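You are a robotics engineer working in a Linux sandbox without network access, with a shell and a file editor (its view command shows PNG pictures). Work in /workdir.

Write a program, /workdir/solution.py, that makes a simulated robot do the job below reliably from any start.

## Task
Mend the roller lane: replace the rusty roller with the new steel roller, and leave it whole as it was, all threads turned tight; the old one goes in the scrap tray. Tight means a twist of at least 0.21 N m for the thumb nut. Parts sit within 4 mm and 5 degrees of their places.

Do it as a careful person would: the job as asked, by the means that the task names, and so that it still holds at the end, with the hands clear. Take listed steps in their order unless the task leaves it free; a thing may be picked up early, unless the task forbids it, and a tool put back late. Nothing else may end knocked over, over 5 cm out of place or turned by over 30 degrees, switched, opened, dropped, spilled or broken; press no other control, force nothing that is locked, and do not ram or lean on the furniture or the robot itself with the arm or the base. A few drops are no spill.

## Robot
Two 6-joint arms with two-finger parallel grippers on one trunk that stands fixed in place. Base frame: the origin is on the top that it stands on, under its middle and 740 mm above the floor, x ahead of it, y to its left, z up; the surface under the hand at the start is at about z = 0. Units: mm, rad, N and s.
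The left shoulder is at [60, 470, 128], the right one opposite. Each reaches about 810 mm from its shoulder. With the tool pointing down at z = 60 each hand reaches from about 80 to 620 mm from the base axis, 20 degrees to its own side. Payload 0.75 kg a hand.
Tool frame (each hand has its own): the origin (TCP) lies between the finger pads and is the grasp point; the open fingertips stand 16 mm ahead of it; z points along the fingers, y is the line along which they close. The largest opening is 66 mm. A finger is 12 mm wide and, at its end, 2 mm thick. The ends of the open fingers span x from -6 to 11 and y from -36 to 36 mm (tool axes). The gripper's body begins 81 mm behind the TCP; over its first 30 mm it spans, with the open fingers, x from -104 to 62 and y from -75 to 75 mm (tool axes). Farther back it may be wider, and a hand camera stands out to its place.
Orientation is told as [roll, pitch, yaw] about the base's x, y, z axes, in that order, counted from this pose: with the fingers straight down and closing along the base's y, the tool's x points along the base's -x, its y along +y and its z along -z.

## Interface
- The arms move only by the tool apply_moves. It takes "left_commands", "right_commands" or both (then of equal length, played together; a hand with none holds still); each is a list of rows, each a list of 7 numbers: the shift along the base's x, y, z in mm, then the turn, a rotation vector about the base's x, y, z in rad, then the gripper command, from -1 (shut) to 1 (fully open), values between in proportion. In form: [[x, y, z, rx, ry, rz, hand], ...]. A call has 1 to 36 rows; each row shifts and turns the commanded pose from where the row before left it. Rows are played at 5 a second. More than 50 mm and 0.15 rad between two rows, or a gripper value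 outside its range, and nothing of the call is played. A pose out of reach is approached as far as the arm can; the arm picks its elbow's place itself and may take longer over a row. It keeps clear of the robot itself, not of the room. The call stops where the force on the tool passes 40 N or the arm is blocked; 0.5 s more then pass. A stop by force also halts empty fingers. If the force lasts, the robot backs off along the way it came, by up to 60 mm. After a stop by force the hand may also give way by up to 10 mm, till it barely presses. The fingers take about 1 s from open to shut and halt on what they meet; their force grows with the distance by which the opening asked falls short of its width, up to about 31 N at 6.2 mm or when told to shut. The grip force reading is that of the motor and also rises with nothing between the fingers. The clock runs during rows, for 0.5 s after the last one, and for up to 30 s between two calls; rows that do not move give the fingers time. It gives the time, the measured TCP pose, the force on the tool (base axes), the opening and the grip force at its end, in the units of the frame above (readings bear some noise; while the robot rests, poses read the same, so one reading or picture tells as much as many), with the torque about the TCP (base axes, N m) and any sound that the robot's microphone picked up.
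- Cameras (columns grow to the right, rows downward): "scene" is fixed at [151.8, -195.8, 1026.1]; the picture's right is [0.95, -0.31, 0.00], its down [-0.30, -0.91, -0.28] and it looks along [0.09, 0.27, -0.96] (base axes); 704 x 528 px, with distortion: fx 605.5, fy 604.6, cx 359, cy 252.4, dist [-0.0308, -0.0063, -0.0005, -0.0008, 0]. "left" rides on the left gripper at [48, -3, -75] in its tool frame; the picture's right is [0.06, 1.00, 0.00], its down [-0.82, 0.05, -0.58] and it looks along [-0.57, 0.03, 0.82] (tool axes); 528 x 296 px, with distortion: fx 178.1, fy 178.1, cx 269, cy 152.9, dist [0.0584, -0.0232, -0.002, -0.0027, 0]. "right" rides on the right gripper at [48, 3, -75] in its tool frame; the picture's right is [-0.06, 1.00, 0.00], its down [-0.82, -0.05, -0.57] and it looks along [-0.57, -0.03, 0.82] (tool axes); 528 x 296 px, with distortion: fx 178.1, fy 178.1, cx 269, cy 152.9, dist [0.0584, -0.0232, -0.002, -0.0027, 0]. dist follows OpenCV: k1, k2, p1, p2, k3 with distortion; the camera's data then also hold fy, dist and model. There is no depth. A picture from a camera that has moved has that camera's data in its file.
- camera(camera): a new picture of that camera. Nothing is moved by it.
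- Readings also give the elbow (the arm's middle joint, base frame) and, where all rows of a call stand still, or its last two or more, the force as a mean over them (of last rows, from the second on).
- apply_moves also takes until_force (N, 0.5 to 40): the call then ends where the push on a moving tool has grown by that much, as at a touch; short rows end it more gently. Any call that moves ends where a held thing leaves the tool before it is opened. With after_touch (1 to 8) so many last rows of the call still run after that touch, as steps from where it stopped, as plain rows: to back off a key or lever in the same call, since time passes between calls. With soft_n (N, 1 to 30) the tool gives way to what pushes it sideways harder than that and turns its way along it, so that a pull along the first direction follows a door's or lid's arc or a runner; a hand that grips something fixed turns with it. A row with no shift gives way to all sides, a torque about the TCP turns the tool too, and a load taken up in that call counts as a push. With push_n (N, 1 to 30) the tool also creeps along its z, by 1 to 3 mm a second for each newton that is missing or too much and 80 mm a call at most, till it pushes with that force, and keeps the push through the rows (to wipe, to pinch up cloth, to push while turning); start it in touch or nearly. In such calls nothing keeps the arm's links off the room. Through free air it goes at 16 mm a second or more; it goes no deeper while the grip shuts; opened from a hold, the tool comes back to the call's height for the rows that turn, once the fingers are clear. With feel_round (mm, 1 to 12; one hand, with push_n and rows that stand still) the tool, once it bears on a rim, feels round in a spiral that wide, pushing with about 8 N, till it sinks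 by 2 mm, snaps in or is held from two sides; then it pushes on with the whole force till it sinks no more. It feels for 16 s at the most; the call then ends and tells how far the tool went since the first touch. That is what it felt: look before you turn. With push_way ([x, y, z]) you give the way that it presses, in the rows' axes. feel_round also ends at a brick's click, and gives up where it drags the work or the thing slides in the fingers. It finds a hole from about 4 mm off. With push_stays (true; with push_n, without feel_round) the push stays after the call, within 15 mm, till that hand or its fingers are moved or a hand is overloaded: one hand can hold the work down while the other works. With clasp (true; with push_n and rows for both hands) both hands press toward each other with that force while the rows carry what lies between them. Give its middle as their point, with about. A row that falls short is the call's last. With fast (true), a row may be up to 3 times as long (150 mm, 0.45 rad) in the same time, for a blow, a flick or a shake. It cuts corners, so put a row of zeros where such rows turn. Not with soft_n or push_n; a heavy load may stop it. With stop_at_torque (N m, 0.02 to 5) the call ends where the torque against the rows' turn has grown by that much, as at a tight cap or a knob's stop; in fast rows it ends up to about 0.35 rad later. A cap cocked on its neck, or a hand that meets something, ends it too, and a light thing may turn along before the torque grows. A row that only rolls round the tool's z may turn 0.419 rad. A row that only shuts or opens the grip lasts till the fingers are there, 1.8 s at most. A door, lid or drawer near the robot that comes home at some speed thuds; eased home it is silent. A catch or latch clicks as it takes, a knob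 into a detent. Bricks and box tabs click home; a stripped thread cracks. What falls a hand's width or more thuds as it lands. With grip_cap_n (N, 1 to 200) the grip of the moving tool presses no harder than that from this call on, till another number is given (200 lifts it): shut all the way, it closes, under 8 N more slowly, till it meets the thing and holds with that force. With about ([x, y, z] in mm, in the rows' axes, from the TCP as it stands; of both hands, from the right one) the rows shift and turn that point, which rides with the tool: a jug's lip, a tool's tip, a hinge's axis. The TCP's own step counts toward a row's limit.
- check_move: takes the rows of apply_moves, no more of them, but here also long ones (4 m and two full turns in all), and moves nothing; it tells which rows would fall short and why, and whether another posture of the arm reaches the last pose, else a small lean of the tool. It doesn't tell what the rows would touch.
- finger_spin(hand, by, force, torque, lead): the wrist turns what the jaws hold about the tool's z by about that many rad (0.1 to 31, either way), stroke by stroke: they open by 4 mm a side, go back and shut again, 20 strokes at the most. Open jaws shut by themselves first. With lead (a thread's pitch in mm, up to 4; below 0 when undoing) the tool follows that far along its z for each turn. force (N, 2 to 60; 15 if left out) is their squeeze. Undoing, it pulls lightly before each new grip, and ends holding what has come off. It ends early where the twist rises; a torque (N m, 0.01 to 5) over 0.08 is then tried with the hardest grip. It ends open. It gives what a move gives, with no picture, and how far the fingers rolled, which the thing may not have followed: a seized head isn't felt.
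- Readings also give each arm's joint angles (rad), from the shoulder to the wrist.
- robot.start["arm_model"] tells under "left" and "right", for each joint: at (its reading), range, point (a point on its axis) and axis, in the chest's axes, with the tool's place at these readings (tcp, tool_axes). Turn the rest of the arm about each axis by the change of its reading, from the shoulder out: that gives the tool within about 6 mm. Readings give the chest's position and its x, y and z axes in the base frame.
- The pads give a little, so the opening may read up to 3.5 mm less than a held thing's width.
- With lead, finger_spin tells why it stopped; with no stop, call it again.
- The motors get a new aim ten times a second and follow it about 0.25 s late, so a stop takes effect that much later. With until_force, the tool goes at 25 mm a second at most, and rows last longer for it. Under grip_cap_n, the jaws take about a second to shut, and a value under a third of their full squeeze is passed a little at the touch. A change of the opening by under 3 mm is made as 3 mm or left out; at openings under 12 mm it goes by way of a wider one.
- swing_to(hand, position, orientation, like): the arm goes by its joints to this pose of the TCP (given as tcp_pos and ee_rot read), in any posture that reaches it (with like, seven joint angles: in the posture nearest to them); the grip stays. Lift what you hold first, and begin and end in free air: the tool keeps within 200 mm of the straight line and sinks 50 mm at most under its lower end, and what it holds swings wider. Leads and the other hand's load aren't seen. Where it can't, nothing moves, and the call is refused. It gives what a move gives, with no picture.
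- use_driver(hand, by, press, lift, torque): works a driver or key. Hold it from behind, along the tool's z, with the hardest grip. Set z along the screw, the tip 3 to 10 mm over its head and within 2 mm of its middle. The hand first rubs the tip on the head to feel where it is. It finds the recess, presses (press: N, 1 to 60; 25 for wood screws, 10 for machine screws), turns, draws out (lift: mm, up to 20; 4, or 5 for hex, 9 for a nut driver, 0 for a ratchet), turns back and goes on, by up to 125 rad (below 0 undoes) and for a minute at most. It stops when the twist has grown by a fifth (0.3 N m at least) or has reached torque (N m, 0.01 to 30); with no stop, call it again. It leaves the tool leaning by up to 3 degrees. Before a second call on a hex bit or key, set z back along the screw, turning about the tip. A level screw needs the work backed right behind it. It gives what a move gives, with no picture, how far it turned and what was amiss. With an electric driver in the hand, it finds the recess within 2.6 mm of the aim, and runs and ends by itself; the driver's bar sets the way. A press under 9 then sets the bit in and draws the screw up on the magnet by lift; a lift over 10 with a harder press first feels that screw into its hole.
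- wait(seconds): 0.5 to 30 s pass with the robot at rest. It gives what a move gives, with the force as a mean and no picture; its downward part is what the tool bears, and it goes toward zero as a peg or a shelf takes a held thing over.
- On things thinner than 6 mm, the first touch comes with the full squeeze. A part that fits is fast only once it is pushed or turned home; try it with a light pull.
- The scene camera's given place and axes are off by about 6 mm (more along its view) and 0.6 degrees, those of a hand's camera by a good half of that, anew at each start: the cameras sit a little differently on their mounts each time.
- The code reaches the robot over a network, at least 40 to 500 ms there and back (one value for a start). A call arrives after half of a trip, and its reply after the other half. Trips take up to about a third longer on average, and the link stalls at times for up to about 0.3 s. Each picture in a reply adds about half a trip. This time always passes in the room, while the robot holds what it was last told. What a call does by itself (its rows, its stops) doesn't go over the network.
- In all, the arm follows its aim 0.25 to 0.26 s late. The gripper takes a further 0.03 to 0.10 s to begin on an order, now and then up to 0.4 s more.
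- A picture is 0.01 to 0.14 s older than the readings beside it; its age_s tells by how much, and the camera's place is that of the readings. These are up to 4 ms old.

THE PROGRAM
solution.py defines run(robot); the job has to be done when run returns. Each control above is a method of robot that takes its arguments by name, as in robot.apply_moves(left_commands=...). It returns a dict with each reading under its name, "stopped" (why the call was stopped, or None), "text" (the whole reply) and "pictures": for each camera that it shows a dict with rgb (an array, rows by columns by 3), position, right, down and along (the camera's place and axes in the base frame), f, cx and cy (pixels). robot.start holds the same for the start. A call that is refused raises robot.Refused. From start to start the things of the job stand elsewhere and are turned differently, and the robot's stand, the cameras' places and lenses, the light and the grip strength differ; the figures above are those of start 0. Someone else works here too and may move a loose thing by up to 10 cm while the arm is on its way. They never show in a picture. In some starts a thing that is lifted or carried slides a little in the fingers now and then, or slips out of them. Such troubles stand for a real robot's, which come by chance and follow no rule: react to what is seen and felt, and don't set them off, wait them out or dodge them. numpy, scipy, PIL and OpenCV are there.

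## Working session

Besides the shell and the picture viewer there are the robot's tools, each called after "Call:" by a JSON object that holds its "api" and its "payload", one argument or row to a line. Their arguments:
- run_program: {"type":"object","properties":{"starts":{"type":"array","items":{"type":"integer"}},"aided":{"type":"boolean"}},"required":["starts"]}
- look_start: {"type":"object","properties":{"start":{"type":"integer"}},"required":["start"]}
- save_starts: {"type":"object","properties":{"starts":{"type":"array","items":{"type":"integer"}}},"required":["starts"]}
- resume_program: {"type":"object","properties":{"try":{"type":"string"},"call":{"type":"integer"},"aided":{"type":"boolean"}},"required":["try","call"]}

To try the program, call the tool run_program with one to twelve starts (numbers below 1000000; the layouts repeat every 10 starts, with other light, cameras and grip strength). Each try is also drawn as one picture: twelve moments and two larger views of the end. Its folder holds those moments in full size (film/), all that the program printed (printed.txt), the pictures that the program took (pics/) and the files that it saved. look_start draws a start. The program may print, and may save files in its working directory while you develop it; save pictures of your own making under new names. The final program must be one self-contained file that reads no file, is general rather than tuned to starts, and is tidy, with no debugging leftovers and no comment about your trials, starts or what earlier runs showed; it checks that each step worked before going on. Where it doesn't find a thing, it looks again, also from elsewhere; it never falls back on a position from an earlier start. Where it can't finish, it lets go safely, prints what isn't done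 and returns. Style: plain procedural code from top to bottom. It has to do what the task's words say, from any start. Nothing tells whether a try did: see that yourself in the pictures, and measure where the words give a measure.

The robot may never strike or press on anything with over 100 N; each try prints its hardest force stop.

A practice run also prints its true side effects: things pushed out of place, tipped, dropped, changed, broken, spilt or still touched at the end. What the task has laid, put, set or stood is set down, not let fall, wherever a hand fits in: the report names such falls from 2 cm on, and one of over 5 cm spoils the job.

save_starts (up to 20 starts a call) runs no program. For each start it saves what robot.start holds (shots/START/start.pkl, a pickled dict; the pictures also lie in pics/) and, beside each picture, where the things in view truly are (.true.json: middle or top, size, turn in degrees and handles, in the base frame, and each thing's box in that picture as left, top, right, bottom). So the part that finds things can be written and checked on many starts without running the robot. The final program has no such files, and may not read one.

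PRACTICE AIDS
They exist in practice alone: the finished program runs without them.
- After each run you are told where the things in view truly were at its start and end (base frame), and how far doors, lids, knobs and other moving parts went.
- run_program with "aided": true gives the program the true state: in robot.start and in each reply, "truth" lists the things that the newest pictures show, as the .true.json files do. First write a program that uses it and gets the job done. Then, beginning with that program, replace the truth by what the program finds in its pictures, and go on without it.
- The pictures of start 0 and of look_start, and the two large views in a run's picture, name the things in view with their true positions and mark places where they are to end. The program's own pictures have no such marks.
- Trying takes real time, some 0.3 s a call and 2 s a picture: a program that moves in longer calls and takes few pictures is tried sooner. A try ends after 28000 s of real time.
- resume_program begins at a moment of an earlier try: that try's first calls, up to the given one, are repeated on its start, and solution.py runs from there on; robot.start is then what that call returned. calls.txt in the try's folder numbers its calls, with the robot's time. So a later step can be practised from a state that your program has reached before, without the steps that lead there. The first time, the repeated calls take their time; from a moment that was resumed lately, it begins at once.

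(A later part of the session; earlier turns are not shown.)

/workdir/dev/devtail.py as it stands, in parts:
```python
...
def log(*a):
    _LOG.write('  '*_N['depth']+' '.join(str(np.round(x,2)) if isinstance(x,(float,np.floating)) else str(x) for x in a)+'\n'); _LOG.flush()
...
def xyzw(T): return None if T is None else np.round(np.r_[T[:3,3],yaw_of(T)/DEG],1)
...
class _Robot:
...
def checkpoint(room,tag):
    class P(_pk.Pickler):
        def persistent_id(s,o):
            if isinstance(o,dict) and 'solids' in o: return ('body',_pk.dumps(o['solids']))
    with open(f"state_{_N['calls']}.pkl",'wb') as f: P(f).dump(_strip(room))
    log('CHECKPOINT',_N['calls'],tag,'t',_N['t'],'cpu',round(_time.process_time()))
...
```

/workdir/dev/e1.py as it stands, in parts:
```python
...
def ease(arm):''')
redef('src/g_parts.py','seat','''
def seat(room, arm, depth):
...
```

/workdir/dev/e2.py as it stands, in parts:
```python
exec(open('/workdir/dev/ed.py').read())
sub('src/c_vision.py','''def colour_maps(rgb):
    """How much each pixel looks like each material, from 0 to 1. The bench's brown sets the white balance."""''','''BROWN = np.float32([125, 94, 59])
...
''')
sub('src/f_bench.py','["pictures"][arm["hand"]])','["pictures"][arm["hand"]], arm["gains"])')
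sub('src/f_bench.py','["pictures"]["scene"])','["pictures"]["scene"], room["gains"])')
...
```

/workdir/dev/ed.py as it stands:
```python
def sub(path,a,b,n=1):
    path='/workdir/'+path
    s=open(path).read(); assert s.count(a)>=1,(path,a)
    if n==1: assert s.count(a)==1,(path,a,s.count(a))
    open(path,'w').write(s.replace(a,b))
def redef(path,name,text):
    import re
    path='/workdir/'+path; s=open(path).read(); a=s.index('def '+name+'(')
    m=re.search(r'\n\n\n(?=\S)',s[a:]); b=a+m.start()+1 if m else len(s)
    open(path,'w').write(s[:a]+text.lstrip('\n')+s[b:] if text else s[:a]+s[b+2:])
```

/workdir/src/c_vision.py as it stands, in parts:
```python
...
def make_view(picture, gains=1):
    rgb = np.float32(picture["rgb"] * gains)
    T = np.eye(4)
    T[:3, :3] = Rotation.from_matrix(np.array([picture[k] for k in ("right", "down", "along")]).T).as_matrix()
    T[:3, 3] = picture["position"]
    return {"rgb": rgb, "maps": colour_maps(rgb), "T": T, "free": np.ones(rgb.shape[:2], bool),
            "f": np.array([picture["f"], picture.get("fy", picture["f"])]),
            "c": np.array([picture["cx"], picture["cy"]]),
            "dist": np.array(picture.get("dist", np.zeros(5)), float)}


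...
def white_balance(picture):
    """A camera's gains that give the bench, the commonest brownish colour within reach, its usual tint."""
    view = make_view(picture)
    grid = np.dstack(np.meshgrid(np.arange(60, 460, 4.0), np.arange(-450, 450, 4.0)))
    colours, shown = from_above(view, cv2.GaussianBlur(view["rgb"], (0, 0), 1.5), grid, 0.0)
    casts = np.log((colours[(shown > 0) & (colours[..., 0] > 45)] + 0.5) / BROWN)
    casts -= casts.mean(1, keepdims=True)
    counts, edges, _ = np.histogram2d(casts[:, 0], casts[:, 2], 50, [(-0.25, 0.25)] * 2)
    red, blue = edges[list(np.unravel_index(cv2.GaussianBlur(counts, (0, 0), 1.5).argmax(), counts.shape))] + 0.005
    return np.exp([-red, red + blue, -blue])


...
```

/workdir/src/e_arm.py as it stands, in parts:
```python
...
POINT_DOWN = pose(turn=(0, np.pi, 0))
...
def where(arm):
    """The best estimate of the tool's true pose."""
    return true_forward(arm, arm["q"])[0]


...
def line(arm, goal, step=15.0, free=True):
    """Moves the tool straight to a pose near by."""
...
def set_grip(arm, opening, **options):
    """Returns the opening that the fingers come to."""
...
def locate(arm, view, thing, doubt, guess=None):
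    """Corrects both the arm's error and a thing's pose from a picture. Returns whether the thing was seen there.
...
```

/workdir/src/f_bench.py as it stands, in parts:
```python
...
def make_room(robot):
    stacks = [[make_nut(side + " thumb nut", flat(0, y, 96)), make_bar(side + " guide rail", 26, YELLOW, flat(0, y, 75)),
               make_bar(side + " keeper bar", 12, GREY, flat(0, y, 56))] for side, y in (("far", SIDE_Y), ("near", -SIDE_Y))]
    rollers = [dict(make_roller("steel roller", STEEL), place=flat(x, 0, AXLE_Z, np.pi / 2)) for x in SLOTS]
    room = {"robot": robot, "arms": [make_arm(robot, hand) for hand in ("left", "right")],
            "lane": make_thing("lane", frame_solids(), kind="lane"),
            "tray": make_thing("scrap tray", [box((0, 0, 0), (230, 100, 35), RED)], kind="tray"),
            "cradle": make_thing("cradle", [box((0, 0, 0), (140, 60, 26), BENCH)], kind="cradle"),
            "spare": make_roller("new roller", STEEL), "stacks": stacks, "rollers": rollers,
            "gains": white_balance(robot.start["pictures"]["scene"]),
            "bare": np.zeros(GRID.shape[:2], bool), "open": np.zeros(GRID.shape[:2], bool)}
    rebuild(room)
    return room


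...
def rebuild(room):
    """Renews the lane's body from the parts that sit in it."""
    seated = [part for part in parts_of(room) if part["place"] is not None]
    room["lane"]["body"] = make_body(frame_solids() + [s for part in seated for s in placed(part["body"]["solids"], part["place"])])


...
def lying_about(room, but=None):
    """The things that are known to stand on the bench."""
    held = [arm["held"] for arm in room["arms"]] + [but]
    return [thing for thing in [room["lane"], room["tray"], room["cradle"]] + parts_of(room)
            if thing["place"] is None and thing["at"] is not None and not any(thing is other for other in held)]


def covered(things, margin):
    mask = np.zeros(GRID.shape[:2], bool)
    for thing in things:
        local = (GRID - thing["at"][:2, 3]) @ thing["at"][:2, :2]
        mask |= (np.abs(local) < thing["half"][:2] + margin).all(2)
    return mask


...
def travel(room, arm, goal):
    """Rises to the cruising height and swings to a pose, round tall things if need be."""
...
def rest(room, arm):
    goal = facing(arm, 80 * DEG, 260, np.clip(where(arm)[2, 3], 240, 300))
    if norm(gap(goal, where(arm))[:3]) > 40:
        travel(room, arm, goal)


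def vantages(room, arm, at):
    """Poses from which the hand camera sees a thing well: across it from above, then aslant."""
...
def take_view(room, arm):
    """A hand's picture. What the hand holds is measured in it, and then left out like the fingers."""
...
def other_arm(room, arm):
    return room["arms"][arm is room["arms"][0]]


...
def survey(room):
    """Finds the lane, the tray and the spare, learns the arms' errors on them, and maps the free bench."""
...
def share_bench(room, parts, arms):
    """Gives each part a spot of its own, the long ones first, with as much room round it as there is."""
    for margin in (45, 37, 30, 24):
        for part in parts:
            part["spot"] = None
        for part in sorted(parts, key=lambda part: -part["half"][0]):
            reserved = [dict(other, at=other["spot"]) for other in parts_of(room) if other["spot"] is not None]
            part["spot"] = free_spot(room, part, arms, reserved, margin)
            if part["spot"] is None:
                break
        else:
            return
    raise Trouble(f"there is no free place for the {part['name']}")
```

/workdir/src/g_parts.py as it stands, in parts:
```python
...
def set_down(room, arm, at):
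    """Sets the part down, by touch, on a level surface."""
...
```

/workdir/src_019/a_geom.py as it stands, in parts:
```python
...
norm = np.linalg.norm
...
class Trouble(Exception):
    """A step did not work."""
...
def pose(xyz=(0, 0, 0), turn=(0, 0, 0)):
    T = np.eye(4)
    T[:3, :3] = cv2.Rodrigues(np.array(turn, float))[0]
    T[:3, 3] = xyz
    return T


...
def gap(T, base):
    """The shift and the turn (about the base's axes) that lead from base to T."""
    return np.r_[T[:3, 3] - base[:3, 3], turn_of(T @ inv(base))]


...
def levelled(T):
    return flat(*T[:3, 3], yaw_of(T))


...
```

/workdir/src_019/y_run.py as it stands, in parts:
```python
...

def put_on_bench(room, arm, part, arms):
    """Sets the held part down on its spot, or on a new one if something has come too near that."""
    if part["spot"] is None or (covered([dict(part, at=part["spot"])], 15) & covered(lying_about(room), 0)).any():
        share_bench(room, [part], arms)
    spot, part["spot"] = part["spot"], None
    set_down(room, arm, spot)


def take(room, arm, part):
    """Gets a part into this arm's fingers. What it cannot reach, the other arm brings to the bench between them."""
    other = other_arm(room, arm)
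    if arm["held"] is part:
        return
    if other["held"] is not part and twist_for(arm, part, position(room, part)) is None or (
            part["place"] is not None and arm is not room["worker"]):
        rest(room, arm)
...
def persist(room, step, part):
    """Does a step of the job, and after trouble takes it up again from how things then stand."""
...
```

View /workdir/dev/z.png

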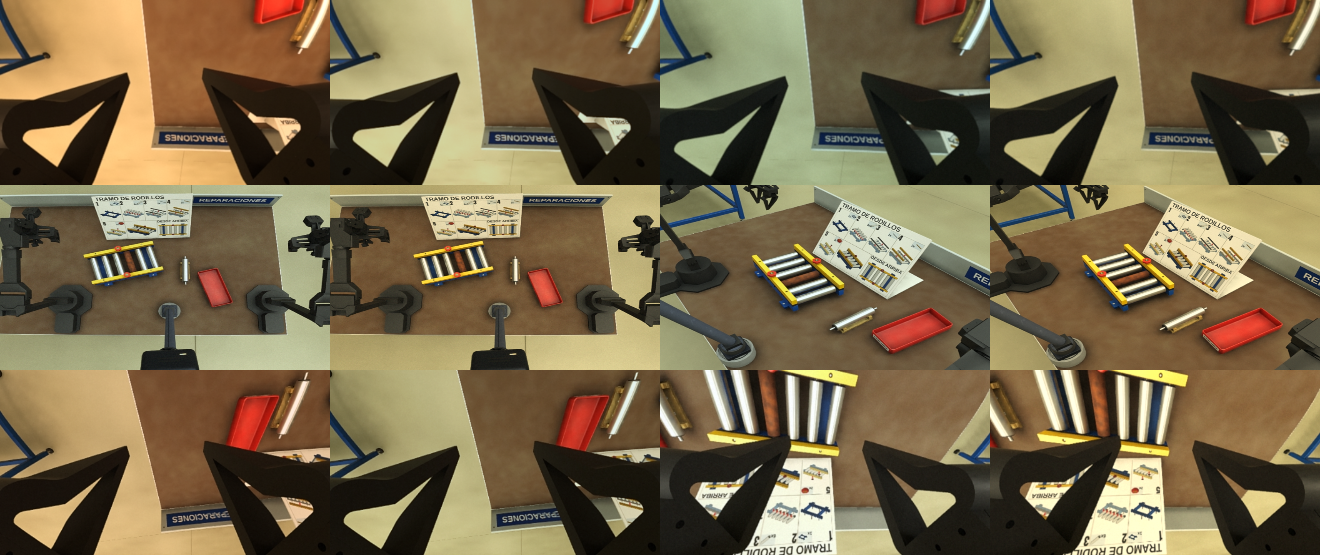

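```bash
cd /workdir; cat > dev/e3.py <<'E'
exec(open('/workdir/dev/ed.py').read())
sub('src/c_vision.py','''    rgb = np.float32(picture["rgb"] * gains)
''','''    rgb = np.float32(np.minimum(picture["rgb"] * gains, 255 * np.min(gains)))
''')
sub('src/c_vision.py','casts[:, 2], 50, [(-0.25, 0.25)] * 2)','casts[:, 2], 60, [(-0.3, 0.3)] * 2)')
sub('src/f_bench.py','''            if part["spot"] is None:
                break
        else:
            return
    raise Trouble(f"there is no free place for the {part['name']}")''','''        if all(part["spot"] is not None for part in parts):
            break
''')
redef('src/y_run.py','put_on_bench','''
def put_on_bench(room, arm, part, arms):
    """Sets the held part down on its spot, or on a new one if something has come too near that.

    Where the bench has no room between the arms, the old roller changes hands on the new one's empty cradle.
    """
    if part["spot"] is None or (covered([dict(part, at=part["spot"])], 15) & covered(lying_about(room), 0)).any():
        share_bench(room, [part], arms)
    spot, part["spot"] = part["spot"], None
    if spot is None and part is room["rusty"] and room["spare"]["place"] is not None:
        spot = room["cradle"]["at"]
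    if spot is None:
        raise Trouble(f"there is no free place for the {part['name']}")
    set_down(room, arm, spot)
''')
sub('src/g_parts.py','''    rebuild(room)
    line(arm, where(arm) @ pose((0, 0, -12)), 4)''','''    if part is room["spare"] and norm(gap(part["at"], room["cradle"]["at"])[:3]) < 15:
        room["cradle"]["at"] = part["at"]
    rebuild(room)
    line(arm, where(arm) @ pose((0, 0, -12)), 4)''')
redef('src/y_run.py','mend','''
def plan(room):
    """Gives the parts their spots on the bench, and lists the steps of the job."""
    worker, stacks, rusty, spare = room["worker"], room["stacks"], room["rusty"], room["spare"]
    share_bench(room, [rusty], [worker, other_arm(room, worker)])
    aside = stacks[0] + stacks[1] + [rusty] * (rusty["spot"] is None)
    share_bench(room, aside, [worker])
    steps = [(lay_aside, part) for part in aside]
    steps += [(refit, spare), (scrap, rusty)] if aside[-1] is rusty else [(scrap, rusty), (refit, spare)]
    return steps + [(refit, bar) for stack in stacks for bar in stack[:0:-1]] + [(screw_on, stack[0]) for stack in stacks]


def mend(room):
    survey(room)
    for step, part in plan(room):
        persist(room, step, part)
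    for arm in room["arms"]:
        rest(room, arm)
''')
E
python3 dev/e3.py; cat > dev/x11.py <<'E'
def run(robot):
    robot=_Robot(robot); room=make_room(robot)
    try: mend(room); print('done')
    except (Trouble,robot.Refused) as e:
        print(e); log('FAILED',e)
        for arm in room['arms']:
            log(arm['hand'],xyzw(where(arm)@POINT_DOWN),arm['held'] and arm['held']['name'])
            if arm['held'] and 'slipped' in str(e):
                part=arm['held']; part['at']=levelled(where(arm)@arm['in_hand']); part['spot']=None; arm['held']=None
                set_grip(arm,66); first=_N['views']
                for vantage in vantages(room,arm,part['at']):
                    travel(room,arm,vantage); v=take_view(room,arm); locate(arm,v,room['lane'],(0.5,0,0.002))
                name=part['name'].replace('far ','').replace('near ','').replace('new','steel')
                tr=[(t['centre'],t['yaw'],t['tilt']) for t in _N['truth'] if t['name']==name and 'centre' in t]
                room['dropped']=(part['name'],first,_N['views'])
                log('FALLEN',part['name'],xyzw(part['at']),'views',first,_N['views'],tr)
        checkpoint(room,'failed')
E
dev/mk.sh dev/x11.py
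```

```text
(no output)
```

Call:
{"api": "run_program", "payload": {
  "starts": [20,21,22,23,24,25,26,27,28,29,4,5],
  "aided": true
}}

```text
start 20: the program ran to its end; ended at 1354 s after 1049 calls; force stops 0; side effects: none; picture: runs/025_start20/film.png
truly, at the start (base frame, mm): roller lane frame middle [199.0, 149.0, 51.0], turned -91.0 degrees; steel roller middle [203.0, 286.0, 45.0], turned -91.0 degrees; steel roller middle [201.0, 231.0, 45.0], turned -91.0 degrees; steel roller middle [200.0, 176.0, 45.0], turned -91.0 degrees; steel roller middle [355.0, -76.0, 30.0], turned -90.0 degrees; steel roller middle [197.0, 66.0, 45.0], turned -91.0 degrees; steel roller middle [196.0, 11.0, 45.0], turned -91.0 degrees; keeper bar middle [114.0, 151.0, 56.0], turned -91.0 degrees; guide rail middle [114.0, 151.0, 75.0], turned -91.0 degrees; keeper bar middle [285.0, 146.0, 56.0], turned -91.0 degrees; guide rail middle [285.0, 146.0, 75.0], turned -91.0 degrees; thumb nut middle [114.0, 151.0, 96.0], turned -91.0 degrees; thumb nut middle [285.0, 146.0, 96.0], turned -91.0 degrees; rusty roller middle [198.0, 121.0, 45.0], turned -91.0 degrees; scrap tray top [351.0, -203.0, 4.0], turned -105.0 degrees; roller lane leaflet middle [650.0, 113.0, 133.0], turned -87.0 degrees
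truly, at the end (base frame, mm): roller lane frame middle [199.0, 149.0, 51.0], turned -91.0 degrees; steel roller middle [203.0, 287.0, 45.0], turned -91.0 degrees; steel roller middle [201.0, 232.0, 45.0], turned -91.0 degrees; steel roller middle [200.0, 177.0, 45.0], turned -91.0 degrees; steel roller middle [199.0, 121.0, 45.0], turned 88.0 degrees; steel roller middle [197.0, 67.0, 45.0], turned -91.0 degrees; steel roller middle [196.0, 12.0, 45.0], turned -91.0 degrees; keeper bar middle [113.0, 152.0, 56.0], turned -91.0 degrees; guide rail middle [113.0, 151.0, 75.0], turned -92.0 degrees; keeper bar middle [284.0, 147.0, 56.0], turned -91.0 degrees; guide rail middle [285.0, 146.0, 75.0], turned -91.0 degrees; thumb nut middle [114.0, 151.0, 96.0], turned -20.0 degrees; thumb nut middle [285.0, 146.0, 96.0], turned -7.0 degrees; rusty roller middle [350.0, -201.0, 20.0], turned 75.0 degrees; scrap tray top [351.0, -203.0, 4.0], turned -105.0 degrees
done

start 21: the program ran to its end; ended at 1257 s after 969 calls; force stops 0; side effects: none; picture: runs/025_start21/film.png
truly, at the start (base frame, mm): roller lane frame middle [297.0, 263.0, 51.0], turned -111.0 degrees; steel roller middle [346.0, 392.0, 45.0], turned -111.0 degrees; steel roller middle [327.0, 340.0, 45.0], turned -111.0 degrees; steel roller middle [307.0, 289.0, 45.0], turned -111.0 degrees; steel roller middle [355.0, -76.0, 30.0], turned -90.0 degrees; steel roller middle [268.0, 186.0, 45.0], turned -111.0 degrees; steel roller middle [248.0, 135.0, 45.0], turned -111.0 degrees; keeper bar middle [217.0, 294.0, 56.0], turned -111.0 degrees; guide rail middle [217.0, 294.0, 75.0], turned -111.0 degrees; keeper bar middle [377.0, 233.0, 56.0], turned -111.0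 degrees; guide rail middle [377.0, 233.0, 75.0], turned -111.0 degrees; thumb nut middle [217.0, 294.0, 96.0], turned -111.0 degrees; thumb nut middle [377.0, 233.0, 96.0], turned -111.0 degrees; rusty roller middle [287.0, 238.0, 45.0], turned -111.0 degrees; scrap tray top [412.0, -179.0, 4.0], turned -83.0 degrees; scrap tray middle [412.0, -179.0, 18.0], turned -83.0 degrees
truly, at the end (base frame, mm): roller lane frame middle [297.0, 263.0, 51.0], turned -111.0 degrees; steel roller middle [347.0, 392.0, 45.0], turned -111.0 degrees; steel roller middle [327.0, 341.0, 45.0], turned -111.0 degrees; steel roller middle [307.0, 289.0, 45.0], turned -111.0 degrees; steel roller middle [288.0, 237.0, 45.0], turned 69.0 degrees; steel roller middle [268.0, 187.0, 45.0], turned -111.0 degrees; steel roller middle [248.0, 135.0, 45.0], turned -111.0 degrees; keeper bar middle [217.0, 294.0, 56.0], turned -111.0 degrees; guide rail middle [218.0, 294.0, 75.0], turned -111.0 degrees; keeper bar middle [378.0, 233.0, 56.0], turned -111.0 degrees; guide rail middle [377.0, 233.0, 75.0], turned -111.0 degrees; thumb nut middle [217.0, 294.0, 96.0], turned 18.0 degrees; thumb nut middle [377.0, 233.0, 96.0], turned 18.0 degrees; rusty roller middle [411.0, -181.0, 20.0], turned 97.0 degrees; scrap tray top [412.0, -179.0, 4.0], turned -83.0 degrees
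done

start 22: the program ran to its end; ended at 1465 s after 1028 calls; force stops 0; side effects: none; picture: runs/025_start22/film.png
truly, at the start (base frame, mm): roller lane frame middle [335.0, 227.0, 51.0], turned -95.0 degrees; steel roller middle [347.0, 364.0, 45.0], turned -95.0 degrees; steel roller middle [342.0, 309.0, 45.0], turned -95.0 degrees; steel roller middle [338.0, 254.0, 45.0], turned -95.0 degrees; steel roller middle [355.0, -76.0, 30.0], turned -90.0 degrees; steel roller middle [328.0, 145.0, 45.0], turned -95.0 degrees; steel roller middle [323.0, 90.0, 45.0], turned -95.0 degrees; keeper bar middle [250.0, 234.0, 56.0], turned -95.0 degrees; guide rail middle [250.0, 234.0, 75.0], turned -95.0 degrees; keeper bar middle [420.0, 220.0, 56.0], turned -95.0 degrees; guide rail middle [420.0, 220.0, 75.0], turned -95.0 degrees; thumb nut middle [250.0, 234.0, 96.0], turned -95.0 degrees; thumb nut middle [420.0, 220.0, 96.0], turned -95.0 degrees; rusty roller middle [333.0, 200.0, 45.0], turned -95.0 degrees; scrap tray top [467.0, -214.0, 4.0], turned -96.0 degrees; roller lane leaflet middle [608.0, 169.0, 133.0], turned -87.0 degrees
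truly, at the end (base frame, mm): roller lane frame middle [335.0, 227.0, 51.0], turned -95.0 degrees; steel roller middle [347.0, 363.0, 45.0], turned -95.0 degrees; steel roller middle [342.0, 309.0, 45.0], turned -95.0 degrees; steel roller middle [337.0, 254.0, 45.0], turned -95.0 degrees; steel roller middle [334.0, 199.0, 45.0], turned -95.0 degrees; steel roller middle [328.0, 144.0, 45.0], turned -95.0 degrees; steel roller middle [323.0, 89.0, 45.0], turned -95.0 degrees; keeper bar middle [250.0, 234.0, 56.0], turned -95.0 degrees; guide rail middle [250.0, 234.0, 75.0], turned -95.0 degrees; keeper bar middle [420.0, 220.0, 56.0], turned -95.0 degrees; guide rail middle [420.0, 220.0, 75.0], turned -95.0 degrees; thumb nut middle [250.0, 234.0, 96.0], turned 27.0 degrees; thumb nut middle [420.0, 220.0, 96.0], turned 31.0 degrees; rusty roller middle [469.0, -215.0, 20.0], turned -96.0 degrees; scrap tray top [467.0, -214.0, 4.0], turned -96.0 degrees
Trying again: the new roller is out of the left arm's reach.
done

start 23: the program ran to its end; ended at 1463 s after 993 calls; force stops 0; side effects: none; picture: runs/025_start23/film.png
truly, at the start (base frame, mm): roller lane frame middle [275.0, 218.0, 51.0], turned -77.0 degrees; steel roller middle [245.0, 352.0, 45.0], turned -77.0 degrees; steel roller middle [257.0, 298.0, 45.0], turned -77.0 degrees; steel roller middle [269.0, 245.0, 45.0], turned -77.0 degrees; steel roller middle [255.0, -76.0, 30.0], turned -90.0 degrees; steel roller middle [294.0, 138.0, 45.0], turned -77.0 degrees; steel roller middle [306.0, 84.0, 45.0], turned -77.0 degrees; keeper bar middle [192.0, 199.0, 56.0], turned -77.0 degrees; guide rail middle [192.0, 199.0, 75.0], turned -77.0 degrees;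 keeper bar middle [359.0, 237.0, 56.0], turned -77.0 degrees; guide rail middle [359.0, 237.0, 75.0], turned -77.0 degrees; thumb nut middle [192.0, 199.0, 96.0], turned -77.0 degrees; thumb nut middle [359.0, 237.0, 96.0], turned -77.0 degrees; rusty roller middle [281.0, 191.0, 45.0], turned -77.0 degrees; scrap tray top [223.0, -178.0, 4.0], turned -95.0 degrees; scrap tray middle [223.0, -178.0, 18.0], turned -95.0 degrees
truly, at the end (base frame, mm): roller lane frame middle [275.0, 218.0, 51.0], turned -77.0 degrees; steel roller middle [245.0, 353.0, 45.0], turned -77.0 degrees; steel roller middle [257.0, 299.0, 45.0], turned -77.0 degrees; steel roller middle [269.0, 245.0, 45.0], turned -77.0 degrees; steel roller middle [282.0, 191.0, 45.0], turned 102.0 degrees; steel roller middle [294.0, 138.0, 45.0], turned -77.0 degrees; steel roller middle [306.0, 85.0, 45.0], turned -77.0 degrees; keeper bar middle [193.0, 198.0, 56.0], turned -77.0 degrees; guide rail middle [193.0, 200.0, 75.0], turned -77.0 degrees; keeper bar middle [360.0, 236.0, 56.0], turned -77.0 degrees; guide rail middle [359.0, 238.0, 75.0], turned -77.0 degrees; thumb nut middle [192.0, 199.0, 96.0], turned -156.0 degrees; thumb nut middle [359.0, 237.0, 96.0], turned 56.0 degrees; rusty roller middle [222.0, -178.0, 20.0], turned -96.0 degrees; scrap tray top [223.0, -177.0, 4.0], turned -95.0 degrees
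done

start 24: the program ran to its end; ended at 1799 s after 1023 calls; force stops 0; side effects: none; picture: runs/025_start24/film.png
truly, at the start (base frame, mm): roller lane frame middle [232.0, 165.0, 51.0], turned -66.0 degrees; steel roller middle [176.0, 290.0, 45.0], turned -66.0 degrees; steel roller middle [198.0, 240.0, 45.0], turned -66.0 degrees; steel roller middle [220.0, 190.0, 45.0], turned -66.0 degrees; steel roller middle [255.0, -76.0, 30.0], turned -90.0 degrees; steel roller middle [265.0, 89.0, 45.0], turned -66.0 degrees; steel roller middle [287.0, 39.0, 45.0], turned -66.0 degrees; keeper bar middle [153.0, 130.0, 56.0], turned -66.0 degrees; guide rail middle [153.0, 130.0, 75.0], turned -66.0 degrees; keeper bar middle [310.0, 199.0, 56.0], turned -66.0 degrees; guide rail middle [310.0, 199.0, 75.0], turned -66.0 degrees; thumb nut middle [153.0, 130.0, 96.0], turned -66.0 degrees; thumb nut middle [310.0, 199.0, 96.0], turned -66.0 degrees; rusty roller middle [243.0, 139.0, 45.0], turned -66.0 degrees; scrap tray top [389.0, -192.0, 4.0], turned -86.0 degrees; roller lane leaflet middle [541.0, 102.0, 133.0], turned -90.0 degrees
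truly, at the end (base frame, mm): roller lane frame middle [232.0, 165.0, 51.0], turned -66.0 degrees; steel roller middle [176.0, 291.0, 45.0], turned -66.0 degrees; steel roller middle [198.0, 241.0, 45.0], turned -66.0 degrees; steel roller middle [220.0, 190.0, 45.0], turned -66.0 degrees; steel roller middle [243.0, 140.0, 45.0], turned 114.0 degrees; steel roller middle [265.0, 90.0, 45.0], turned -66.0 degrees; steel roller middle [287.0, 39.0, 45.0], turned -66.0 degrees; keeper bar middle [153.0, 131.0, 56.0], turned -66.0 degrees; guide rail middle [154.0, 130.0, 75.0], turned -66.0 degrees; keeper bar middle [310.0, 200.0, 56.0], turned -66.0 degrees; guide rail middle [310.0, 200.0, 75.0], turned -66.0 degrees; thumb nut middle [153.0, 130.0, 96.0], turned 6.0 degrees; thumb nut middle [310.0, 199.0, 96.0], turned -39.0 degrees; rusty roller middle [389.0, -196.0, 20.0], turned -87.0 degrees; scrap tray top [389.0, -192.0, 4.0], turned -86.0 degrees
done

start 25: the program ran to its end; ended at 1672 s after 1136 calls; force stops 0; side effects: none; picture: runs/025_start25/film.png
truly, at the start (base frame, mm): roller lane frame middle [295.0, 213.0, 51.0], turned -74.0 degrees; steel roller middle [257.0, 345.0, 45.0], turned -74.0 degrees; steel roller middle [272.0, 292.0, 45.0], turned -74.0 degrees; steel roller middle [288.0, 240.0, 45.0], turned -74.0 degrees; steel roller middle [255.0, -76.0, 30.0], turned -90.0 degrees; steel roller middle [318.0, 134.0, 45.0], turned -74.0 degrees; steel roller middle [333.0, 81.0, 45.0], turned -74.0 degrees; keeper bar middle [213.0, 190.0, 56.0], turned -74.0 degrees; guide rail middle [213.0, 190.0, 75.0], turned -74.0 degrees; keeper bar middle [377.0, 237.0, 56.0], turned -74.0 degrees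; guide rail middle [377.0, 237.0, 75.0], turned -74.0 degrees; thumb nut middle [213.0, 190.0, 96.0], turned -74.0 degrees; thumb nut middle [377.0, 237.0, 96.0], turned -74.0 degrees; rusty roller middle [303.0, 187.0, 45.0], turned -74.0 degrees; scrap tray top [146.0, -214.0, 4.0], turned -73.0 degrees; scrap tray middle [146.0, -214.0, 18.0], turned -73.0 degrees
truly, at the end (base frame, mm): roller lane frame middle [295.0, 213.0, 51.0], turned -74.0 degrees; steel roller middle [257.0, 345.0, 45.0], turned -74.0 degrees; steel roller middle [273.0, 292.0, 45.0], turned -74.0 degrees; steel roller middle [288.0, 239.0, 45.0], turned -74.0 degrees; steel roller middle [304.0, 187.0, 45.0], turned 106.0 degrees; steel roller middle [318.0, 133.0, 45.0], turned -74.0 degrees; steel roller middle [333.0, 80.0, 45.0], turned -74.0 degrees; keeper bar middle [213.0, 191.0, 56.0], turned -74.0 degrees; guide rail middle [213.0, 190.0, 75.0], turned -74.0 degrees; keeper bar middle [378.0, 237.0, 56.0], turned -74.0 degrees; guide rail middle [377.0, 238.0, 75.0], turned -74.0 degrees; thumb nut middle [213.0, 190.0, 96.0], turned 54.0 degrees; thumb nut middle [377.0, 237.0, 96.0], turned 60.0 degrees; rusty roller middle [147.0, -217.0, 20.0], turned 106.0 degrees; scrap tray top [146.0, -214.0, 4.0], turned -73.0 degrees
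Trying again: the far keeper bar does not go into its place.
done

start 26: the program ran to its end; ended at 1327 s after 980 calls; force stops 0; side effects: none; picture: runs/025_start26/film.png
truly, at the start (base frame, mm): roller lane frame middle [280.0, 237.0, 51.0], turned -100.0 degrees; steel roller middle [303.0, 373.0, 45.0], turned -100.0 degrees; steel roller middle [294.0, 319.0, 45.0], turned -100.0 degrees; steel roller middle [284.0, 264.0, 45.0], turned -100.0 degrees; steel roller middle [355.0, -76.0, 30.0], turned -90.0 degrees; steel roller middle [265.0, 156.0, 45.0], turned -100.0 degrees; steel roller middle [256.0, 102.0, 45.0], turned -100.0 degrees; keeper bar middle [195.0, 252.0, 56.0], turned -100.0 degrees; guide rail middle [195.0, 252.0, 75.0], turned -100.0 degrees; keeper bar middle [364.0, 222.0, 56.0], turned -100.0 degrees; guide rail middle [364.0, 222.0, 75.0], turned -100.0 degrees; thumb nut middle [195.0, 252.0, 96.0], turned -100.0 degrees; thumb nut middle [364.0, 222.0, 96.0], turned -100.0 degrees; rusty roller middle [275.0, 210.0, 45.0], turned -100.0 degrees; scrap tray top [423.0, -192.0, 4.0], turned -94.0 degrees; scrap tray middle [423.0, -192.0, 18.0], turned -94.0 degrees
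truly, at the end (base frame, mm): roller lane frame middle [280.0, 237.0, 51.0], turned -100.0 degrees; steel roller middle [303.0, 372.0, 45.0], turned -100.0 degrees; steel roller middle [294.0, 318.0, 45.0], turned -100.0 degrees; steel roller middle [284.0, 264.0, 45.0], turned -100.0 degrees; steel roller middle [275.0, 210.0, 45.0], turned 80.0 degrees; steel roller middle [265.0, 155.0, 45.0], turned -100.0 degrees; steel roller middle [256.0, 101.0, 45.0], turned -100.0 degrees; keeper bar middle [195.0, 253.0, 56.0], turned -100.0 degrees; guide rail middle [195.0, 252.0, 75.0], turned -100.0 degrees; keeper bar middle [364.0, 223.0, 56.0], turned -100.0 degrees; guide rail middle [364.0, 222.0, 75.0], turned -100.0 degrees; thumb nut middle [195.0, 252.0, 96.0], turned 28.0 degrees; thumb nut middle [364.0, 222.0, 96.0], turned 26.0 degrees; rusty roller middle [419.0, -191.0, 20.0], turned -94.0 degrees; scrap tray top [423.0, -192.0, 4.0], turned -94.0 degrees
Trying again: the new roller is out of the left arm's reach.
done

start 27: the program ran to its end; ended at 1295 s after 959 calls; force stops 0; side effects: none; picture: runs/025_start27/film.png
truly, at the start (base frame, mm): roller lane frame middle [234.0, 192.0, 51.0], turned -89.0 degrees; steel roller middle [232.0, 330.0, 45.0], turned -89.0 degrees; steel roller middle [233.0, 275.0, 45.0], turned -89.0 degrees; steel roller middle [234.0, 220.0, 45.0], turned -89.0 degrees; steel roller middle [355.0, -76.0, 30.0], turned -90.0 degrees; steel roller middle [236.0, 110.0, 45.0], turned -89.0 degrees; steel roller middle [237.0, 55.0, 45.0], turned -89.0 degrees; keeper bar middle [149.0, 191.0, 56.0], turned -89.0 degrees; guide rail middle [149.0, 191.0, 75.0], turned -89.0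 degrees; keeper bar middle [320.0, 194.0, 56.0], turned -89.0 degrees; guide rail middle [320.0, 194.0, 75.0], turned -89.0 degrees; thumb nut middle [149.0, 191.0, 96.0], turned -89.0 degrees; thumb nut middle [320.0, 194.0, 96.0], turned -89.0 degrees; rusty roller middle [235.0, 165.0, 45.0], turned -89.0 degrees; scrap tray top [342.0, -186.0, 4.0], turned -85.0 degrees; roller lane leaflet middle [665.0, 225.0, 133.0], turned -87.0 degrees
truly, at the end (base frame, mm): roller lane frame middle [234.0, 192.0, 51.0], turned -89.0 degrees; steel roller middle [232.0, 329.0, 45.0], turned -89.0 degrees; steel roller middle [233.0, 274.0, 45.0], turned -89.0 degrees; steel roller middle [234.0, 219.0, 45.0], turned -89.0 degrees; steel roller middle [236.0, 165.0, 45.0], turned 91.0 degrees; steel roller middle [236.0, 109.0, 45.0], turned -89.0 degrees; steel roller middle [237.0, 54.0, 45.0], turned -89.0 degrees; keeper bar middle [149.0, 191.0, 56.0], turned -89.0 degrees; guide rail middle [149.0, 190.0, 75.0], turned -89.0 degrees; keeper bar middle [320.0, 194.0, 56.0], turned -89.0 degrees; guide rail middle [320.0, 193.0, 75.0], turned -89.0 degrees; thumb nut middle [149.0, 191.0, 96.0], turned 41.0 degrees; thumb nut middle [320.0, 194.0, 96.0], turned 39.0 degrees; rusty roller middle [337.0, -187.0, 20.0], turned 95.0 degrees; scrap tray top [342.0, -186.0, 4.0], turned -85.0 degrees
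done

start 28: the program ran to its end; ended at 571 s after 360 calls; force stops 0; side effects: none; picture: runs/025_start28/film.png
truly, at the start (base frame, mm): roller lane frame middle [287.0, 287.0, 51.0], turned -94.0 degrees; steel roller middle [296.0, 424.0, 45.0], turned -94.0 degrees; steel roller middle [292.0, 369.0, 45.0], turned -94.0 degrees; steel roller middle [289.0, 314.0, 45.0], turned -94.0 degrees; steel roller middle [255.0, -76.0, 30.0], turned -90.0 degrees; steel roller middle [281.0, 204.0, 45.0], turned -94.0 degrees; steel roller middle [278.0, 149.0, 45.0], turned -94.0 degrees; keeper bar middle [201.0, 292.0, 56.0], turned -94.0 degrees; guide rail middle [201.0, 292.0, 75.0], turned -94.0 degrees; keeper bar middle [372.0, 281.0, 56.0], turned -94.0 degrees; guide rail middle [372.0, 281.0, 75.0], turned -94.0 degrees; thumb nut middle [201.0, 292.0, 96.0], turned -94.0 degrees; thumb nut middle [372.0, 281.0, 96.0], turned -94.0 degrees; rusty roller middle [285.0, 259.0, 45.0], turned -94.0 degrees; scrap tray top [277.0, -169.0, 4.0], turned -86.0 degrees; scrap tray middle [277.0, -169.0, 18.0], turned -86.0 degrees
truly, at the end (base frame, mm): roller lane frame middle [287.0, 287.0, 51.0], turned -94.0 degrees; steel roller middle [296.0, 424.0, 45.0], turned -94.0 degrees; steel roller middle [292.0, 370.0, 45.0], turned -94.0 degrees; steel roller middle [289.0, 315.0, 45.0], turned -94.0 degrees; steel roller middle [255.0, -76.0, 30.0], turned -90.0 degrees; steel roller middle [281.0, 205.0, 45.0], turned -94.0 degrees; steel roller middle [278.0, 150.0, 45.0], turned -94.0 degrees; keeper bar middle [201.0, 292.0, 56.0], turned -94.0 degrees; guide rail middle [202.0, 292.0, 75.0], turned -94.0 degrees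; keeper bar middle [492.0, 539.0, 6.0], turned -81.0 degrees; guide rail middle [452.0, 478.0, 13.0], turned -80.0 degrees; thumb nut middle [104.0, 157.0, 8.0], turned 29.0 degrees; thumb nut middle [315.0, 55.0, 8.0], turned 28.0 degrees; rusty roller middle [285.0, 260.0, 45.0], turned -94.0 degrees; scrap tray top [277.0, -169.0, 4.0], turned -86.0 degrees
the near guide rail slipped out of the fingers

start 29: the program ran to its end; ended at 1549 s after 1027 calls; force stops 0; side effects: none; picture: runs/025_start29/film.png
truly, at the start (base frame, mm): roller lane frame middle [397.0, 387.0, 51.0], turned -121.0 degrees; steel roller middle [468.0, 506.0, 45.0], turned -121.0 degrees; steel roller middle [440.0, 458.0, 45.0], turned -121.0 degrees; steel roller middle [412.0, 411.0, 45.0], turned -121.0 degrees; steel roller middle [355.0, -76.0, 30.0], turned -90.0 degrees; steel roller middle [355.0, 316.0, 45.0], turned -121.0 degrees; steel roller middle [327.0, 269.0, 45.0], turned -121.0 degrees; keeper bar middle [324.0, 431.0, 56.0], turned -121.0 degrees; guide rail middle [324.0, 431.0, 75.0], turned -121.0 degrees; keeper bar middle [471.0, 344.0, 56.0], turned -121.0 degrees; guide rail middle [471.0, 344.0, 75.0], turned -121.0 degrees; thumb nut middle [324.0, 431.0, 96.0], turned -121.0 degrees; thumb nut middle [471.0, 344.0, 96.0], turned -121.0 degrees; rusty roller middle [383.0, 364.0, 45.0], turned -121.0 degrees; scrap tray top [277.0, -182.0, 4.0], turned 103.0 degrees; scrap tray middle [277.0, -182.0, 18.0], turned 103.0 degrees
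truly, at the end (base frame, mm): roller lane frame middle [397.0, 387.0, 51.0], turned -121.0 degrees; steel roller middle [467.0, 505.0, 45.0], turned -121.0 degrees; steel roller middle [439.0, 458.0, 45.0], turned -121.0 degrees; steel roller middle [411.0, 410.0, 45.0], turned -121.0 degrees; steel roller middle [383.0, 364.0, 45.0], turned 60.0 degrees; steel roller middle [355.0, 316.0, 45.0], turned -121.0 degrees; steel roller middle [327.0, 269.0, 45.0], turned -121.0 degrees; keeper bar middle [323.0, 431.0, 56.0], turned -121.0 degrees; guide rail middle [324.0, 430.0, 75.0], turned -121.0 degrees; keeper bar middle [470.0, 343.0, 56.0], turned -121.0 degrees; guide rail middle [470.0, 343.0, 75.0], turned -121.0 degrees; thumb nut middle [324.0, 431.0, 96.0], turned -43.0 degrees; thumb nut middle [471.0, 344.0, 96.0], turned -84.0 degrees; rusty roller middle [275.0, -178.0, 20.0], turned -77.0 degrees; scrap tray top [277.0, -182.0, 4.0], turned 103.0 degrees
done

start 4: the program ran to its end; ended at 1501 s after 1039 calls; force stops 0; side effects: none; picture: runs/025_start4/film.png
truly, at the start (base frame, mm): roller lane frame middle [232.0, 165.0, 51.0], turned -66.0 degrees; steel roller middle [176.0, 290.0, 45.0], turned -66.0 degrees; steel roller middle [198.0, 240.0, 45.0], turned -66.0 degrees; steel roller middle [220.0, 190.0, 45.0], turned -66.0 degrees; steel roller middle [255.0, -76.0, 30.0], turned -90.0 degrees; steel roller middle [265.0, 89.0, 45.0], turned -66.0 degrees; steel roller middle [287.0, 39.0, 45.0], turned -66.0 degrees; keeper bar middle [153.0, 130.0, 56.0], turned -66.0 degrees; guide rail middle [153.0, 130.0, 75.0], turned -66.0 degrees; keeper bar middle [310.0, 199.0, 56.0], turned -66.0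 degrees; guide rail middle [310.0, 199.0, 75.0], turned -66.0 degrees; thumb nut middle [153.0, 130.0, 96.0], turned -66.0 degrees; thumb nut middle [310.0, 199.0, 96.0], turned -66.0 degrees; rusty roller middle [243.0, 139.0, 45.0], turned -66.0 degrees; scrap tray top [389.0, -192.0, 4.0], turned -86.0 degrees; roller lane leaflet middle [541.0, 102.0, 133.0], turned -90.0 degrees
truly, at the end (base frame, mm): roller lane frame middle [232.0, 165.0, 51.0], turned -66.0 degrees; steel roller middle [176.0, 291.0, 45.0], turned -66.0 degrees; steel roller middle [198.0, 241.0, 45.0], turned -66.0 degrees; steel roller middle [220.0, 190.0, 45.0], turned -66.0 degrees; steel roller middle [243.0, 139.0, 45.0], turned 114.0 degrees; steel roller middle [265.0, 90.0, 45.0], turned -66.0 degrees; steel roller middle [287.0, 39.0, 45.0], turned -66.0 degrees; keeper bar middle [152.0, 130.0, 56.0], turned -66.0 degrees; guide rail middle [153.0, 131.0, 75.0], turned -66.0 degrees; keeper bar middle [311.0, 199.0, 56.0], turned -66.0 degrees; guide rail middle [310.0, 200.0, 75.0], turned -66.0 degrees; thumb nut middle [153.0, 130.0, 96.0], turned -14.0 degrees; thumb nut middle [310.0, 199.0, 96.0], turned 6.0 degrees; rusty roller middle [388.0, -192.0, 20.0], turned 93.0 degrees; scrap tray top [389.0, -192.0, 4.0], turned -86.0 degrees
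done

start 5: the program ran to its end; ended at 1326 s after 954 calls; force stops 0; side effects: none; picture: runs/025_start5/film.png
truly, at the start (base frame, mm): roller lane frame middle [295.0, 213.0, 51.0], turned -74.0 degrees; steel roller middle [257.0, 345.0, 45.0], turned -74.0 degrees; steel roller middle [272.0, 292.0, 45.0], turned -74.0 degrees; steel roller middle [288.0, 240.0, 45.0], turned -74.0 degrees; steel roller middle [255.0, -76.0, 30.0], turned -90.0 degrees; steel roller middle [318.0, 134.0, 45.0], turned -74.0 degrees; steel roller middle [333.0, 81.0, 45.0], turned -74.0 degrees; keeper bar middle [213.0, 190.0, 56.0], turned -74.0 degrees; guide rail middle [213.0, 190.0, 75.0], turned -74.0 degrees; keeper bar middle [377.0, 237.0, 56.0], turned -74.0 degrees; guide rail middle [377.0, 237.0, 75.0], turned -74.0 degrees; thumb nut middle [213.0, 190.0, 96.0], turned -74.0 degrees; thumb nut middle [377.0, 237.0, 96.0], turned -74.0 degrees; rusty roller middle [303.0, 187.0, 45.0], turned -74.0 degrees; scrap tray top [146.0, -214.0, 4.0], turned -73.0 degrees; roller lane leaflet middle [576.0, 112.0, 133.0], turned -87.0 degrees
truly, at the end (base frame, mm): roller lane frame middle [295.0, 213.0, 51.0], turned -74.0 degrees; steel roller middle [257.0, 345.0, 45.0], turned -74.0 degrees; steel roller middle [273.0, 292.0, 45.0], turned -74.0 degrees; steel roller middle [288.0, 239.0, 45.0], turned -74.0 degrees; steel roller middle [303.0, 186.0, 45.0], turned 106.0 degrees; steel roller middle [318.0, 133.0, 45.0], turned -74.0 degrees; steel roller middle [333.0, 81.0, 45.0], turned -74.0 degrees; keeper bar middle [212.0, 190.0, 56.0], turned -74.0 degrees; guide rail middle [213.0, 189.0, 75.0], turned -74.0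 degrees; keeper bar middle [377.0, 237.0, 56.0], turned -74.0 degrees; guide rail middle [378.0, 237.0, 75.0], turned -74.0 degrees; thumb nut middle [213.0, 190.0, 96.0], turned 50.0 degrees; thumb nut middle [377.0, 237.0, 96.0], turned 55.0 degrees; rusty roller middle [142.0, -213.0, 20.0], turned 106.0 degrees; scrap tray top [146.0, -214.0, 4.0], turned -73.0 degrees
done
```

```bash
cd /workdir/runs; for d in 022*; do echo "== $d $(cat $d/printed.txt | tr '\n' '|' | cut -c1-300) wiggles $(grep -c 'wiggle left' $d/log.txt)"; grep -h "FALLEN\|SOUND" $d/log.txt | sed 's/\.0,/,/g; s/\.0\]/]/g; s/  */ /g' | cut -c1-170 | head -5; done
```

```text
== 022*  wiggles cat: '022*/printed.txt': No such file or directory
grep: 022*/log.txt: No such file or directory
grep: 022*/log.txt: No such file or directory
```

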